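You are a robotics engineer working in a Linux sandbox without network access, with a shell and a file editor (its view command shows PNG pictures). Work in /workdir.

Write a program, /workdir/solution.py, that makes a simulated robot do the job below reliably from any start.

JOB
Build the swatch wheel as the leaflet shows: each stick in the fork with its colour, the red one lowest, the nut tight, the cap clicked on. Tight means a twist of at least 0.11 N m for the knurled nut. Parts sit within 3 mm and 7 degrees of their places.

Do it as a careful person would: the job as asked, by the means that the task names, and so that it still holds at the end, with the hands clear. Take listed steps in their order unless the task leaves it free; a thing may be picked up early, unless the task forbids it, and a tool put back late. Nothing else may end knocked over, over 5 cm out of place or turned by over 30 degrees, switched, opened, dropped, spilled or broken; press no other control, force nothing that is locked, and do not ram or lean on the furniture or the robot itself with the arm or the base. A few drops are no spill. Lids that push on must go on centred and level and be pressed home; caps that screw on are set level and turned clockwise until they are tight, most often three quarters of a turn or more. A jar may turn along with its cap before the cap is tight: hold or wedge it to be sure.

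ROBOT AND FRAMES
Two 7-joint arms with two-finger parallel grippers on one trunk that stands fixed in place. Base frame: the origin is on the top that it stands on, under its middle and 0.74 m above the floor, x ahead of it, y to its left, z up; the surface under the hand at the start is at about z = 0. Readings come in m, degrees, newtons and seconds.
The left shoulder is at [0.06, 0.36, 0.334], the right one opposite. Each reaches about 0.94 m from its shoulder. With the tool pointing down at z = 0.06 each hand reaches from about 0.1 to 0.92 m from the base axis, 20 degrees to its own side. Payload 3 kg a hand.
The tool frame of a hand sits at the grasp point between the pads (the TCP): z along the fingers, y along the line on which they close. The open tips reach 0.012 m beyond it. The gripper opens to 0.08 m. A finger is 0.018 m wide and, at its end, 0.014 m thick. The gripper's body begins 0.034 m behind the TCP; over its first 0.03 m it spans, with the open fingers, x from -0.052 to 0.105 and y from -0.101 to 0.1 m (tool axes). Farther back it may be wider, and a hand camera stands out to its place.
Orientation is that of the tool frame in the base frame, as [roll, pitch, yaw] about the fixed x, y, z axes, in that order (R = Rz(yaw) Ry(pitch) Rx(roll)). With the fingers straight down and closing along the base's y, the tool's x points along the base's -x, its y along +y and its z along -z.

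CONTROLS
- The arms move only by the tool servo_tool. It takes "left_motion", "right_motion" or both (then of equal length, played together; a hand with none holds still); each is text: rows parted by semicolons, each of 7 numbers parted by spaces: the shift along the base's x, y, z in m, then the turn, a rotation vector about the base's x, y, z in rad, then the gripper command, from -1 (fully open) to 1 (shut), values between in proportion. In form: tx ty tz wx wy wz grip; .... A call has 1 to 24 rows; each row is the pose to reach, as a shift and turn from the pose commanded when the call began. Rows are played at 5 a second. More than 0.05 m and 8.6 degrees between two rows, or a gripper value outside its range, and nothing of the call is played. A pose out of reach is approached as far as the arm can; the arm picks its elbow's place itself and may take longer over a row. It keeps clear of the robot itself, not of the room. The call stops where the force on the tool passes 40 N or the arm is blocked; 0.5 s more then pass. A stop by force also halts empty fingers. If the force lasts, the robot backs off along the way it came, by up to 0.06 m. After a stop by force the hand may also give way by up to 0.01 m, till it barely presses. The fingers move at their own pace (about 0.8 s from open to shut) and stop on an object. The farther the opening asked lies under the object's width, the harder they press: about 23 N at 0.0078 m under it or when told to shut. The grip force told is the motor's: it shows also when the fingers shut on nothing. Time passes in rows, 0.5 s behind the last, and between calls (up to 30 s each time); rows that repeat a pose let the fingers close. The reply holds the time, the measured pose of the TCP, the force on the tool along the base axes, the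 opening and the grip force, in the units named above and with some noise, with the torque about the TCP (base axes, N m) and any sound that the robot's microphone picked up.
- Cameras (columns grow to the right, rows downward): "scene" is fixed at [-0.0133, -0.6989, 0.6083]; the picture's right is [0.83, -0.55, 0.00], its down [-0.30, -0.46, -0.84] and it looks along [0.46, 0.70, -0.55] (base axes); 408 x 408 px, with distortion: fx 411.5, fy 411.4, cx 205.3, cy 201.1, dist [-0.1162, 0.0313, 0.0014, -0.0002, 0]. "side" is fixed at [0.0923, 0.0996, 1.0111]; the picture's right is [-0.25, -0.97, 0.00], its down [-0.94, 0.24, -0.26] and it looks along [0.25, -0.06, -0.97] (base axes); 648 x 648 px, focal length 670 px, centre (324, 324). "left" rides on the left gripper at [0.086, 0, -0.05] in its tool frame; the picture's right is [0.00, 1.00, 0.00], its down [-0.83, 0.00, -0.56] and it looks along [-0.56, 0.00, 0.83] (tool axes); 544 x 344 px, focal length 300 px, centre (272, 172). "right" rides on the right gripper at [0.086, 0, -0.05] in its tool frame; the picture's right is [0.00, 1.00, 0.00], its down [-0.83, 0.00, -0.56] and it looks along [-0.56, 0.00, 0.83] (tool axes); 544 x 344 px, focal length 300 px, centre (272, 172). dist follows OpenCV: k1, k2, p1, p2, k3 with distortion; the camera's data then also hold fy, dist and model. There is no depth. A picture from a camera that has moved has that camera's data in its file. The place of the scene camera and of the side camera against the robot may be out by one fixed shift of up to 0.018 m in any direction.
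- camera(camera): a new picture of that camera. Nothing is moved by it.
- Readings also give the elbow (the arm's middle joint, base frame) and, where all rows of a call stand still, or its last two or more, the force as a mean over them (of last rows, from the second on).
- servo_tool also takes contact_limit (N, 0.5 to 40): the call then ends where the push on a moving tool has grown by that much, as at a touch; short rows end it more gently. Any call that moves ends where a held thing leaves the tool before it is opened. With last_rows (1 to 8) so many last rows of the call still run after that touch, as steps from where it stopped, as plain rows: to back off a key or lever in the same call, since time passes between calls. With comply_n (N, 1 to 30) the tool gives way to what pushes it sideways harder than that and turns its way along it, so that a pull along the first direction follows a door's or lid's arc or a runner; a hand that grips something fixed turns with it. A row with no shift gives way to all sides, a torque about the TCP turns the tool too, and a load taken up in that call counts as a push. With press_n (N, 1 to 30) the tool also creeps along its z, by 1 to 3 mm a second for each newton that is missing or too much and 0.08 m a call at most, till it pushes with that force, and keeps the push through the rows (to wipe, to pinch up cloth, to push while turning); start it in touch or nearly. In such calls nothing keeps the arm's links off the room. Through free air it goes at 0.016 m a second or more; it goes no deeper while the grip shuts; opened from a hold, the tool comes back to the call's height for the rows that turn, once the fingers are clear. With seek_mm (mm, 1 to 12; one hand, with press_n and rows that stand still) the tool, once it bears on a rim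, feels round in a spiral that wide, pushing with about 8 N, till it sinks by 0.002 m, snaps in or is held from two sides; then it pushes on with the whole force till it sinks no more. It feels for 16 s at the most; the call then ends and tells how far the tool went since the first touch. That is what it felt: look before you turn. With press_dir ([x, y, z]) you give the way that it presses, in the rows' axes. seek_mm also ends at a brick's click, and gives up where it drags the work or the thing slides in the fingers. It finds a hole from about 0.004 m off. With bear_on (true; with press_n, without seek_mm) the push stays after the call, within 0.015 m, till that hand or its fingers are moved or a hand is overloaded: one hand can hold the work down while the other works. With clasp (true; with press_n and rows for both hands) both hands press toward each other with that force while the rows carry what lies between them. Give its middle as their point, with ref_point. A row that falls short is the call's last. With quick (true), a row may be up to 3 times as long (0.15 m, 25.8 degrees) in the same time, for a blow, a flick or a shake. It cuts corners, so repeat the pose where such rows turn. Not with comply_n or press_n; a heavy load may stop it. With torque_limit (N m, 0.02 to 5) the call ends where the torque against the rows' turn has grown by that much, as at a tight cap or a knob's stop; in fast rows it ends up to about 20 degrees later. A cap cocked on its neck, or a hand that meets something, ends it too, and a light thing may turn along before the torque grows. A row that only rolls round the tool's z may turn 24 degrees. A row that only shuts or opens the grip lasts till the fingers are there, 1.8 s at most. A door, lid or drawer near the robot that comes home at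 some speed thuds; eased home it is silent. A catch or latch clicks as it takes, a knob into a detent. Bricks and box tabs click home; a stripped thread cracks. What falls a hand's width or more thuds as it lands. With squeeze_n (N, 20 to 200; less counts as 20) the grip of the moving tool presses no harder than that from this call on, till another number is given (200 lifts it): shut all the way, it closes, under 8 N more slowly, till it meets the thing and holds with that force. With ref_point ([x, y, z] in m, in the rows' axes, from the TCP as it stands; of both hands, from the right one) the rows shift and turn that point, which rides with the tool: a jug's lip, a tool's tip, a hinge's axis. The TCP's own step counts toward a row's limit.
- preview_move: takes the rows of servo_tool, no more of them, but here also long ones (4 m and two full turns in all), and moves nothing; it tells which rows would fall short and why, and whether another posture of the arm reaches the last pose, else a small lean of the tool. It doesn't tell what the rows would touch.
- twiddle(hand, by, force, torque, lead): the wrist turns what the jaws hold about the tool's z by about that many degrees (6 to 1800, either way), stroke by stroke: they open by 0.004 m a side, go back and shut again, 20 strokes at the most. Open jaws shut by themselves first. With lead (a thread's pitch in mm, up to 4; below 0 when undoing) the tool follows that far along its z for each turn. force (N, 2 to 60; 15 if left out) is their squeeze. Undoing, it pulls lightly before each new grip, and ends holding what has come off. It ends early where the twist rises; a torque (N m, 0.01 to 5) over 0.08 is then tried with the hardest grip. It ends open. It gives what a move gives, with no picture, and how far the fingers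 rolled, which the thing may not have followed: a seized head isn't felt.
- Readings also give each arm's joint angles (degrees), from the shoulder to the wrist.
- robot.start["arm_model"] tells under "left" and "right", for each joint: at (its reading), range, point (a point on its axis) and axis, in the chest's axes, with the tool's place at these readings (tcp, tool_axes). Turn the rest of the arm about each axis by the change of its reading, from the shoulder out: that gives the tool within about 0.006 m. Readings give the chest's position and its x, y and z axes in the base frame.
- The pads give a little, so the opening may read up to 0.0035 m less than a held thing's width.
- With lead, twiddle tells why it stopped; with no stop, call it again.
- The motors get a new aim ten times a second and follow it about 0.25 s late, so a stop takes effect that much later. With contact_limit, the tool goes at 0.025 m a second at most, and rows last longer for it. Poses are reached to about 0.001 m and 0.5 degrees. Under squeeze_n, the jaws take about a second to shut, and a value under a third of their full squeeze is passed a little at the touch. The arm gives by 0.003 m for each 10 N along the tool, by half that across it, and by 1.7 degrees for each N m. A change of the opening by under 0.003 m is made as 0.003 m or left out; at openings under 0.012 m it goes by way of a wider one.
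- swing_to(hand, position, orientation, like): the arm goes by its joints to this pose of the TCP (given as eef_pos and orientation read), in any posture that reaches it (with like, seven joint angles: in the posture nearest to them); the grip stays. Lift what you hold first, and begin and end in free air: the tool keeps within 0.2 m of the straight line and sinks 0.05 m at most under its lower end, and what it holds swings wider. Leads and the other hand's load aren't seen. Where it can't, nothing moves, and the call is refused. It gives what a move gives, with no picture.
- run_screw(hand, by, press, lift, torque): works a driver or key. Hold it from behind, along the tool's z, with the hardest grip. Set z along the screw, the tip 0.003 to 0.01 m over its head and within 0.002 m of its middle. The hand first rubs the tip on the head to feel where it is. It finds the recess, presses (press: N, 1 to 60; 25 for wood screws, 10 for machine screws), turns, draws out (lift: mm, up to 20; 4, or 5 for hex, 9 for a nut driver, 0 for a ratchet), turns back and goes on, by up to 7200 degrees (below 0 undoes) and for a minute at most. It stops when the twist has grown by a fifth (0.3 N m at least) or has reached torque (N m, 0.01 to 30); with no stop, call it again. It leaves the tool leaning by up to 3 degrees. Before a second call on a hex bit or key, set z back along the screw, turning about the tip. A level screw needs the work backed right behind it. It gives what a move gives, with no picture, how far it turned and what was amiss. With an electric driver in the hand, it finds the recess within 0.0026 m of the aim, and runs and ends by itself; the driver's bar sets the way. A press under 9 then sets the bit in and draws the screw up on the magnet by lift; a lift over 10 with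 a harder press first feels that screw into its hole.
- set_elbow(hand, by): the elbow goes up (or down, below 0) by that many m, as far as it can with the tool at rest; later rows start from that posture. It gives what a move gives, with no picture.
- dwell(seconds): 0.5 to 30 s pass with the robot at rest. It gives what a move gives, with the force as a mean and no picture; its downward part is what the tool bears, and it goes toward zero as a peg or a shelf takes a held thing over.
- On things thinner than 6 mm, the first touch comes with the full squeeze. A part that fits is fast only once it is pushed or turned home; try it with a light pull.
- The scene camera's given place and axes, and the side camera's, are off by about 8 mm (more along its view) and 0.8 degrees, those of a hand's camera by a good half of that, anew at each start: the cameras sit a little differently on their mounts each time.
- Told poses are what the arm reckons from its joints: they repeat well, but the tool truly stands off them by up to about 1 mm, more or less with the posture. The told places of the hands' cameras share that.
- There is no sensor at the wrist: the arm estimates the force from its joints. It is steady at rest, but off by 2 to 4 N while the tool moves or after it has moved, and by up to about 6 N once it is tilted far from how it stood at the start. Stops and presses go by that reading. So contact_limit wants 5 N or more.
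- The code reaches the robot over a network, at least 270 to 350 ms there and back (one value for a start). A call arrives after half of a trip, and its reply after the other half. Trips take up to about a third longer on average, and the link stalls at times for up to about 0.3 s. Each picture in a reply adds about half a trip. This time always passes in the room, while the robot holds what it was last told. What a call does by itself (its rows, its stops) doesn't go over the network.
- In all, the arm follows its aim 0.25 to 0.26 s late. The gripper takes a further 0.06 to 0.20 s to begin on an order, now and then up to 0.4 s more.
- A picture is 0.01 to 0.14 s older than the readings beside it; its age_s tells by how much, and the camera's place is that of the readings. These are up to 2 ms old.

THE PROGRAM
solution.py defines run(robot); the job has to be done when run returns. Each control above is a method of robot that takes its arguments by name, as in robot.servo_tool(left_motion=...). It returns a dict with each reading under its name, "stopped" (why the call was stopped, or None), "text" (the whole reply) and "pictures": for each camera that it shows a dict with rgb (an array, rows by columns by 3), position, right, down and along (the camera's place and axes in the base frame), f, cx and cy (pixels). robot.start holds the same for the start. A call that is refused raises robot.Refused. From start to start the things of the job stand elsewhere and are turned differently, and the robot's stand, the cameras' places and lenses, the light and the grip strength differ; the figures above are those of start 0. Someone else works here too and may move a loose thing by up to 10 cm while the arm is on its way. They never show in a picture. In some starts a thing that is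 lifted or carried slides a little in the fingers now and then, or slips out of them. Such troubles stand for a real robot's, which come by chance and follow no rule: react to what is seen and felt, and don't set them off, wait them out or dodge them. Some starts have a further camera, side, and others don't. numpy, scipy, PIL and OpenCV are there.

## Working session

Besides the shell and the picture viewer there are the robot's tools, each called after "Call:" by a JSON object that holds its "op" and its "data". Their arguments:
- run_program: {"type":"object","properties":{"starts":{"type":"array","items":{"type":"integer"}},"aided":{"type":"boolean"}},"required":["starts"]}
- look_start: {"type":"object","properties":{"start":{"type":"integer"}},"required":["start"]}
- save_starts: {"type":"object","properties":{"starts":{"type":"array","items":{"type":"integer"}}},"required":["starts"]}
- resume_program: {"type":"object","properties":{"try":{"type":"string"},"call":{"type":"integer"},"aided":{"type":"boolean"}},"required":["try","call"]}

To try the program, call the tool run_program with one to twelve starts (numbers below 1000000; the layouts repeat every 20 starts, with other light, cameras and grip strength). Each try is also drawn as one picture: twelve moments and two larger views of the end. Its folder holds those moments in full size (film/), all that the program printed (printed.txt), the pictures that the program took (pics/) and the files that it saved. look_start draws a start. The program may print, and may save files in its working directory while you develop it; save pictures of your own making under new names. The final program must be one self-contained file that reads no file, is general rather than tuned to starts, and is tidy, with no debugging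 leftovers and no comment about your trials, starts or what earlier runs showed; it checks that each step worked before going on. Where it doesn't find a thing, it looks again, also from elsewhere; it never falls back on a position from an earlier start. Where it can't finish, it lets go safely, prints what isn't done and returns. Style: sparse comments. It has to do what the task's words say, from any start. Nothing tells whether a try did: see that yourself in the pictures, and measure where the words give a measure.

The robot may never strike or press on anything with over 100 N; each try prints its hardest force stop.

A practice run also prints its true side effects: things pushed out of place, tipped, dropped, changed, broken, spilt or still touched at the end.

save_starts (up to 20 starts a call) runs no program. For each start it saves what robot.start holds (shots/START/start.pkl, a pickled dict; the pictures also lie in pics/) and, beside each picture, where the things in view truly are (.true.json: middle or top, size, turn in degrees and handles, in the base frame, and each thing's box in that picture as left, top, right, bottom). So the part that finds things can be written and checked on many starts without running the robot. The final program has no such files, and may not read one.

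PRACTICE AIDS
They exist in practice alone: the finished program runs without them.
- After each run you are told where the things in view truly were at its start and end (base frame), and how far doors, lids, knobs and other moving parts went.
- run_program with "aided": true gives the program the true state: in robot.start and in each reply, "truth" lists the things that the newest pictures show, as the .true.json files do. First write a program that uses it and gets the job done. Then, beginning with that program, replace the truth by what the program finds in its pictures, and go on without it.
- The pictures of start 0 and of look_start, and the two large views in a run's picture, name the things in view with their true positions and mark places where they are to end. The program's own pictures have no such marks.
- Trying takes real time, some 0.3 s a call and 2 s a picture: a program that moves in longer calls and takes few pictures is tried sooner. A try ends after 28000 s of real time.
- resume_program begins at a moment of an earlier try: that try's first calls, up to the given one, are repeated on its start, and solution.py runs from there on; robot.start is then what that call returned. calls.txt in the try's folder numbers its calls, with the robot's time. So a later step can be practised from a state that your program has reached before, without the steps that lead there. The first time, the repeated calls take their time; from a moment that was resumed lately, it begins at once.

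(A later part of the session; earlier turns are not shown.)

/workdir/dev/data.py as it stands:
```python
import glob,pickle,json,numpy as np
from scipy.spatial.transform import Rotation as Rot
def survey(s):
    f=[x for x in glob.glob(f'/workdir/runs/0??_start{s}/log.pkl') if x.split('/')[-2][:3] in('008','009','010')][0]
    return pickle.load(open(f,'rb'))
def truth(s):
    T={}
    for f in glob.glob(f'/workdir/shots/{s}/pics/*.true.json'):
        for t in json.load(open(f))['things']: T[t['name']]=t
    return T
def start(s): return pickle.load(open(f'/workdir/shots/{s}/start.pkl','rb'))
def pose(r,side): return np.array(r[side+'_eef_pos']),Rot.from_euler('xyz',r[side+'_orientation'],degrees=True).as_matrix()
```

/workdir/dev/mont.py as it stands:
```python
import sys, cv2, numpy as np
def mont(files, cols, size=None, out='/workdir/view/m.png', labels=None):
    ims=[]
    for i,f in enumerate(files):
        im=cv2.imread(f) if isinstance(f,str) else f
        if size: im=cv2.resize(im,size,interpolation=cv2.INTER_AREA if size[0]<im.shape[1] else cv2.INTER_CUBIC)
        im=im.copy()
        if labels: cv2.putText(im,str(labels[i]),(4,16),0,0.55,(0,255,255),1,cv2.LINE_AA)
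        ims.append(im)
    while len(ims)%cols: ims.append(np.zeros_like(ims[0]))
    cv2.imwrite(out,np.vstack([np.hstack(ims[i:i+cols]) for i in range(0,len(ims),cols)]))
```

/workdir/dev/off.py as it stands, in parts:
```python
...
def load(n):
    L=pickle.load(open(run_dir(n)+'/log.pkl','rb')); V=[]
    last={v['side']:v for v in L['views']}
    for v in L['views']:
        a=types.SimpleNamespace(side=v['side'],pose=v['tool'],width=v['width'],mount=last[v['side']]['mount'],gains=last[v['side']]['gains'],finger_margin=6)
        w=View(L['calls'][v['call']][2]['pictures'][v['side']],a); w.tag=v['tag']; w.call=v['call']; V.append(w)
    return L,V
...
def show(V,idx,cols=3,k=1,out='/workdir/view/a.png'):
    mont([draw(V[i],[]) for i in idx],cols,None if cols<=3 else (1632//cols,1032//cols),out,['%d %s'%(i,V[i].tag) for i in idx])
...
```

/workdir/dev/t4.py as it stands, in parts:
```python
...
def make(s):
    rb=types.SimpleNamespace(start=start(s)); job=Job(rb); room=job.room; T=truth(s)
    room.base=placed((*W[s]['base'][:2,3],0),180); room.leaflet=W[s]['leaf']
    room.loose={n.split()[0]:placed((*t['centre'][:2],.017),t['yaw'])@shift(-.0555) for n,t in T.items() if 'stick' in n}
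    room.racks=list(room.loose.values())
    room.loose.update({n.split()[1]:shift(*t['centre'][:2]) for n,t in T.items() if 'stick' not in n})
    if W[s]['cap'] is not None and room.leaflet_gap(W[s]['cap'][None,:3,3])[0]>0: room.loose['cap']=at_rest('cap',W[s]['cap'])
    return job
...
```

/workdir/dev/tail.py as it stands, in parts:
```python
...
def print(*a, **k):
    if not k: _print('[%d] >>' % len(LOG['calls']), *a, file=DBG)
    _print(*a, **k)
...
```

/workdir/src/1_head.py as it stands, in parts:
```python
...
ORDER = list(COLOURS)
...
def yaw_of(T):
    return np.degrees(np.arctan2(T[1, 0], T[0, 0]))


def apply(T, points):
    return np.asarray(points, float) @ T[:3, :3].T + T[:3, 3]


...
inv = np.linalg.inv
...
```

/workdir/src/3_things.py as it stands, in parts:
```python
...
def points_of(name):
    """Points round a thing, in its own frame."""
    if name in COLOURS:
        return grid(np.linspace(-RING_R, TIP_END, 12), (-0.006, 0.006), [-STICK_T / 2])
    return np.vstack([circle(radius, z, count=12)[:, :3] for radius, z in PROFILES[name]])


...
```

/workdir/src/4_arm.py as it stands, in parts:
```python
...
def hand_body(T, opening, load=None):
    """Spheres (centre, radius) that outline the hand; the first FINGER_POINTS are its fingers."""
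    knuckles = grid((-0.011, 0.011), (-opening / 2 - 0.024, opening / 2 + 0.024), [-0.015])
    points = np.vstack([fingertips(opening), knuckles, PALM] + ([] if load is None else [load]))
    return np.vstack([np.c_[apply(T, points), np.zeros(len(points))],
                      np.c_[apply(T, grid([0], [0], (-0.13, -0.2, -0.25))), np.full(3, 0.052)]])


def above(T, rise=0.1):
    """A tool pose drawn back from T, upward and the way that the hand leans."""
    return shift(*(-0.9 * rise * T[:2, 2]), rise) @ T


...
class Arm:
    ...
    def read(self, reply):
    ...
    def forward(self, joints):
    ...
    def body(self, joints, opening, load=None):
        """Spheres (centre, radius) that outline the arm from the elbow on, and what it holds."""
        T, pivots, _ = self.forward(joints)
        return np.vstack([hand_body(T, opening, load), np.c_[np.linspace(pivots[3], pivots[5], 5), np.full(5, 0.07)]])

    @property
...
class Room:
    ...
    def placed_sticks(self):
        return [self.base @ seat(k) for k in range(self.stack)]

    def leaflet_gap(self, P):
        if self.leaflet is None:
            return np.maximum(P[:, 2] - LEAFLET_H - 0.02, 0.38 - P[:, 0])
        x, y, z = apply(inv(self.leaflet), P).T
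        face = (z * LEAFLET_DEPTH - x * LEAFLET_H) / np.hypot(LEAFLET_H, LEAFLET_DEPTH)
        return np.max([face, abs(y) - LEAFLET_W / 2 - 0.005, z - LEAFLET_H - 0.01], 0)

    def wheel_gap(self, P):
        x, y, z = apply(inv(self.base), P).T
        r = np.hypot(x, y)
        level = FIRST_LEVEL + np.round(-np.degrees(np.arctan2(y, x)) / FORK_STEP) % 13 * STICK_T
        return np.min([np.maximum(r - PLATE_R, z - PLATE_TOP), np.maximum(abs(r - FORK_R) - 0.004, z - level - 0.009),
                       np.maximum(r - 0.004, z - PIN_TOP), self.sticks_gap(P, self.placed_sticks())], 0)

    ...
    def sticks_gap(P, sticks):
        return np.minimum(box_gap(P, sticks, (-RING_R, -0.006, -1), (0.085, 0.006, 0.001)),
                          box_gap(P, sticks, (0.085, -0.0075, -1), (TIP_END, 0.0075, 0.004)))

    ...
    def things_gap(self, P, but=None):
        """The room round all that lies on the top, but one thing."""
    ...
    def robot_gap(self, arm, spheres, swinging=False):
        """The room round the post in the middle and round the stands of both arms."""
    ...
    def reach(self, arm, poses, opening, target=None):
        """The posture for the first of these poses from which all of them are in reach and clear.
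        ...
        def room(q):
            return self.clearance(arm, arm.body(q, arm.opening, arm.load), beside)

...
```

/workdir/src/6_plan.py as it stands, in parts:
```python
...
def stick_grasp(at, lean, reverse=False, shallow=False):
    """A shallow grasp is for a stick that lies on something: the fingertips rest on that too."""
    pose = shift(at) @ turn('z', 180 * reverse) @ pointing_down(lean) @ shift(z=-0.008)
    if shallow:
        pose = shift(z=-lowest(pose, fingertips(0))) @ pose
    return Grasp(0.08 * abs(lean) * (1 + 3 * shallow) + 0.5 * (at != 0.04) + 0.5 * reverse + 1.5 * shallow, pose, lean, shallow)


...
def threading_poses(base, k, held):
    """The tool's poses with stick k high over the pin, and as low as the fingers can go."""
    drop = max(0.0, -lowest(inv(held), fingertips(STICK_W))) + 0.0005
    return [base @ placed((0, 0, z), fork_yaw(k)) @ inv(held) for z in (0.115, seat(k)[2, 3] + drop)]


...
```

Call:
{"op": "resume_program", "data": {"try": "032_start0", "call": 540}}

```text
start 0: the program ran to its end; ended at 904 s after 30 calls; force stops 0; side effects: none; picture: runs/034_start0/film.png
truly, at the start (base frame, m): hub collar middle [0.475, 0.249, 0.006], turned -8.0 degrees; red display stick middle [0.335, 0.25, 0.018], turned 20.0 degrees; orange display stick middle [0.39, -0.196, 0.018], turned -2.0 degrees; yellow display stick middle [0.301, 0.34, 0.018], turned 20.0 degrees; green display stick middle [0.357, 0.19, 0.018], turned 20.0 degrees; teal display stick middle [0.387, -0.26, 0.018], turned -2.0 degrees; blue display stick middle [0.324, 0.28, 0.018], turned 20.0 degrees; purple display stick middle [0.392, -0.164, 0.018], turned -2.0 degrees; pink display stick middle [0.385, -0.324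, 0.018], turned -2.0 degrees; white display stick middle [0.346, 0.22, 0.018], turned 20.0 degrees; beige display stick middle [0.389, -0.228, 0.018], turned -2.0 degrees; brown display stick middle [0.313, 0.31, 0.018], turned 20.0 degrees; grey display stick middle [0.368, 0.16, 0.018], turned 20.0 degrees; black display stick middle [0.386, -0.292, 0.018], turned -2.0 degrees; hub washer middle [0.139, 0.234, 0.004], turned 62.0 degrees; knurled nut middle [0.35, -0.38, 0.006], turned -147.0 degrees
truly, at the end (base frame, m): hub collar middle [0.32, 0.0, 0.018], turned -11.0 degrees; red display stick middle [0.264, 0.001, 0.026], turned 179.0 degrees; orange display stick middle [0.27, 0.026, 0.028], turned 151.0 degrees; yellow display stick middle [0.288, 0.046, 0.03], turned 124.0 degrees; green display stick middle [0.314, 0.055, 0.032], turned 96.0 degrees; teal display stick middle [0.34, 0.052, 0.034], turned 68.0 degrees; blue display stick middle [0.361, 0.036, 0.036], turned 41.0 degrees; purple display stick middle [0.374, 0.012, 0.039], turned 13.0 degrees; pink display stick middle [0.373, -0.014, 0.041], turned -14.0 degrees; white display stick middle [0.361, -0.037, 0.043], turned -41.0 degrees; beige display stick middle [0.339, -0.052, 0.045], turned -70.0 degrees; brown display stick middle [0.312, -0.056, 0.047], turned -97.0 degrees; grey display stick middle [0.287, -0.045, 0.049], turned -125.0 degrees; black display stick middle [0.27, -0.025, 0.051], turned -153.0 degrees; hub washer middle [0.32, 0.0, 0.053], turned 165.0 degrees; knurled nut middle [0.32, 0.0, 0.065], turned -67.0 degrees
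time: 890.0 | eef_pos: [0.3196, 0.0004, 0.0875] | orientation: [-179.9, -0.1, -179.9] | ft_torque: [0.22, 0.23, 0.02] | gripper_width: 0.0155 | stopped in row 5 (right hand): the force on the tool changed by as much as was asked; the commanded pose now lies on the row's line, as far along as the tool got
base [319.96  -0.09   0.04] 179.04 0.97 cap [ 0.06 -0.31 73.38] 0.77 tool [ 0.36 -0.48 87.46]
time: 893.1 | eef_pos: [0.32, 0.0006, 0.0874] | orientation: [-180.0, -0.1, -179.9] | mean force: [-1.54, -4.03, 8.02] | ft_torque: [0.21, 0.24, 0.01] | gripper_width: 0.0155
base [319.91   0.05   0.13] 179.04 0.96 cap [-0.04 -0.38 73.48] 0.84 tool [-0.08 -0.55 87.27]
time: 896.2 | eef_pos: [0.3201, 0.0006, 0.0867] | orientation: [179.9, 0.1, -179.8] | mean force: [-2.21, -4.6, 14.25] | ft_torque: [0.24, 0.21, 0.01] | gripper_width: 0.0152
base [319.92  -0.01   0.14] 179.14 0.98 cap [-0.02 -0.13 67.1 ] 0.37 tool [-0.18 -0.61 86.56]
time: 899.4 | eef_pos: [0.3199, 0.0, 0.0857] | orientation: [179.9, 0.1, -179.9] | mean force: [-5.59, -9.4, 23.97] | ft_torque: [0.3, 0.31, -0.04] | gripper_width: 0.0152 | heard: snap
base [319.9   -0.01   0.26] 179.03 0.96 cap [ 0.03  0.05 72.25] 0.96 tool [-0.01 -0.01 85.44]
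base [319.81  -0.1   -0.22] 179.09 0.96 cap [ 0.3   0.07 72.59] 0.91 tool [  0.02  -0.4  115.62]
calls 570 views 138 cpu 2
```

```bash
cd /workdir; grep -A60 "STEP" runs/034_start0/dbg.txt | grep -v "  [lr] \[" | cut -c1-160 | head -20; cd dev; python3 -c "
from off import *
L,V=load('034'); show(V,[130,131,132,133,135,136,137],cols=4)
print([ (k,v) for k,v in L['calls'][-5][2].items() if 'hear' in k])"
```

```text
[540] ==== STEP stroke 15
[541] PLAN cap right 0.1 lean 0 [ 0.  0. 14.] [ -3.07  10.46  -0.   143.52  -0.01  26.03  -3.06] [ 54.29   5.71  -0.   148.38  -0.01  25.92  54.3 ]
[547] view 129 take
[547] part cap [ 528.38 -385.18    0.03] [-0.05  0.03  0.04] 0.8726
[549] view 130 take
[549] part cap [ 527.95 -385.07    0.08] [-0.43  0.11  0.05] 0.8877
[556] view 131 bring_to_pin
[556] base [319.76   0.27   0.04] [ 0.    0.   -0.02] 0.9915
[556] held free cap [ 0.3  -0.05  0.09] [-0.01  0.59  0.  ] 0.9726
[556] held near cap [ 0.24 -0.04  0.17] [-0.    0.02  0.  ] 0.9737
[558] view 132 bring_to_pin
[558] held free cap [ 0.03 -0.01 -0.08] [0.   0.49 0.  ] 0.9362
[558] held near cap [-0.02  0.    0.01] [0. 0. 0.] 0.9363
[559] ==== STEP cap hover
[560] >> time: 890.0 | eef_pos: [0.3196, 0.0004, 0.0875] | orientation: [-179.9, -0.1, -179.9] | ft_torque: [0.22, 0.23, 0.02] | gripper_width: 0.0155 | stopped
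[561] view 133 cap_z
[561] >> base [319.96  -0.09   0.04] 179.04 0.97 cap [ 0.06 -0.31 73.38] 0.77 tool [ 0.36 -0.48 87.46]
[562] >> time: 893.1 | eef_pos: [0.32, 0.0006, 0.0874] | orientation: [-180.0, -0.1, -179.9] | mean force: [-1.54, -4.03, 8.02] | ft_torque: [0.21, 0.24, 0.01] 
[563] view 134 cap_z
[563] >> base [319.91   0.05   0.13] 179.04 0.96 cap [-0.04 -0.38 73.48] 0.84 tool [-0.08 -0.55 87.27]
[('heard', 'snap')]
```

View /workdir/view/a.png

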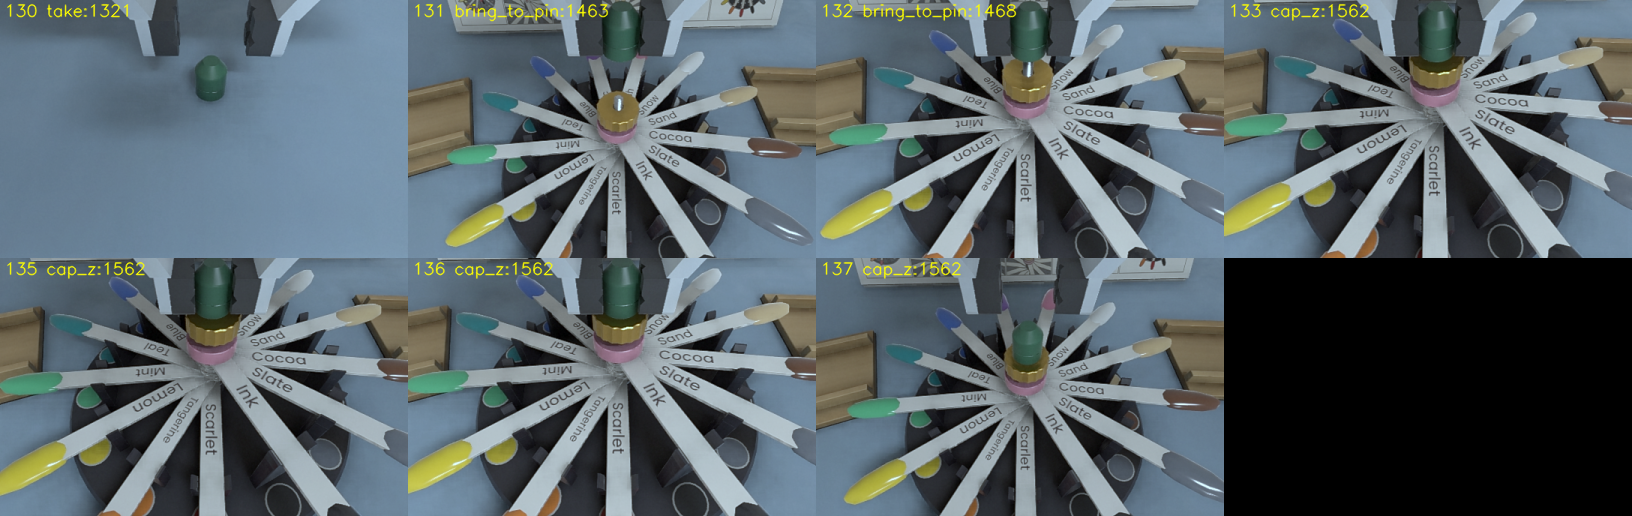

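```bash
cd /workdir
python3 - <<'EOF'
import re
s=open('/workdir/src/4_arm.py').read()
s=s.replace("""        T, pivots, _ = self.forward(joints)
        return np.vstack([hand_body(T, opening, load), np.c_[np.linspace(pivots[3], pivots[5], 5), np.full(5, 0.07)]])
""","""        T, pivots, axes = self.forward(joints)
        forearm = np.vstack([np.linspace(pivots[3], pivots[5], 5), pivots[5] - 0.07 * axes[5]])
        return np.vstack([hand_body(T, opening, load), np.c_[forearm, np.full(6, 0.07)]])
""")
open('/workdir/src/4_arm.py','w').write(s)
EOF
cd dev; cat > t22.py <<'EOF'
from t4 import *
s=int(sys.argv[1]); name=sys.argv[2]
job=make(s); room=job.room; P=job.planner
room.stack=ORDER.index(name)
print('base',room.base[:2,3],'leaf',room.leaflet[:2,3],yaw_of(room.leaflet),'stick',room.loose[name][:2,3],yaw_of(room.loose[name]))
way_up = apply(room.loose[name], points_of(name)) + (0, 0, 0.01)
print('wayup',room.sticks_gap(way_up, room.placed_sticks()).min())
for arm in room.arms:
  for lean in (0,10,20,30,36):
    g=stick_grasp(.04,lean); T=room.loose[name]@g.pose
    h=hand_body(T,.019); Pp=h[:,:3]
    pk=room.reach(arm,[above(T),T],.019,name)
    poses=threading_poses(room.base,room.stack,inv(T)@room.loose[name]); pl=room.reach(arm,poses,.016,name)
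    print(arm.side,lean,pk and round(pk[1],1),pl and round(pl[1],1),'things %.4f wheel %.4f leaf %.4f robot %.4f'%tuple((g_-h[:,3]).min() for g_ in (room.things_gap(Pp,name),room.wheel_gap(Pp),room.leaflet_gap(Pp),room.robot_gap(arm,h))))
EOF
python3 t22.py 5 black; python3 t22.py 9 orange;  python3 t22.py 19 black
```

```text
base [ 0.33 -0.1 ] leaf [ 0.53 -0.09] 8.0 stick [ 0.18 -0.4 ] -4.0
wayup 0.1446950911460284
left 0 None 0.0 things 0.0026 wheel 0.0888 leaf 0.2962 robot -0.0480
left 10 None 0.1 things 0.0026 wheel 0.0794 leaf 0.2847 robot -0.0339
left 20 None 0.2 things 0.0026 wheel 0.0748 leaf 0.2743 robot -0.0169
left 30 None None things 0.0026 wheel 0.0763 leaf 0.2576 robot 0.0025
left 36 None None things 0.0025 wheel 0.0781 leaf 0.2312 robot 0.0148
right 0 None 0.9 things 0.0026 wheel 0.0888 leaf 0.2962 robot -0.0480
right 10 None 3.5 things 0.0026 wheel 0.0794 leaf 0.2847 robot -0.0339
right 20 None 2.9 things 0.0026 wheel 0.0748 leaf 0.2743 robot -0.0169
right 30 4.9 3.9 things 0.0026 wheel 0.0763 leaf 0.2576 robot 0.0025
right 36 2.1 4.7 things 0.0025 wheel 0.0781 leaf 0.2312 robot 0.0148
base [ 0.33 -0.1 ] leaf [ 0.53 -0.05] 0.0 stick [ 0.24 -0.26] -1.0
wayup 0.14709266434005827
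left 0 None 0.0 things 0.0025 wheel 0.0042 leaf 0.2033 robot 0.0334
left 10 None 0.1 things 0.0022 wheel 0.0022 leaf 0.1917 robot 0.0454
left 20 None 0.4 things -0.0015 wheel -0.0015 leaf 0.1812 robot 0.0603
left 30 None 1.8 things -0.0011 wheel -0.0011 leaf 0.1599 robot 0.0777
left 36 None 2.1 things -0.0022 wheel -0.0022 leaf 0.1330 robot 0.0890
right 0 None 0.0 things 0.0025 wheel 0.0042 leaf 0.2033 robot 0.0334
right 10 None 0.5 things 0.0022 wheel 0.0022 leaf 0.1917 robot 0.0454
right 20 None 0.8 things -0.0015 wheel -0.0015 leaf 0.1812 robot 0.0603
right 30 None 0.9 things -0.0011 wheel -0.0011 leaf 0.1599 robot 0.0777
right 36 None 0.9 things -0.0022 wheel -0.0022 leaf 0.1330 robot 0.0890
base [ 0.28 -0.1 ] leaf [0.51 0.02] 2.0 stick [ 0.34 -0.42] 37.0
wayup 0.13676366567959752
left 0 None 0.0 things 0.0019 wheel 0.0706 leaf 0.1428 robot 0.1162
left 10 None 0.1 things 0.0019 wheel 0.0739 leaf 0.1335 robot 0.1260
left 20 None None things 0.0019 wheel 0.0704 leaf 0.1193 robot 0.1362
left 30 1.4 None things 0.0019 wheel 0.0618 leaf 0.0987 robot 0.1487
left 36 1.4 None things 0.0019 wheel 0.0610 leaf 0.0781 robot 0.1540
right 0 6.5 5.5 things 0.0019 wheel 0.0706 leaf 0.1428 robot 0.1162
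right 10 0.1 6.5 things 0.0019 wheel 0.0739 leaf 0.1335 robot 0.1260
right 20 0.1 4.6 things 0.0019 wheel 0.0704 leaf 0.1193 robot 0.1362
right 30 0.1 3.6 things 0.0019 wheel 0.0618 leaf 0.0987 robot 0.1487
right 36 0.1 6.2 things 0.0019 wheel 0.0610 leaf 0.0781 robot 0.1540
```

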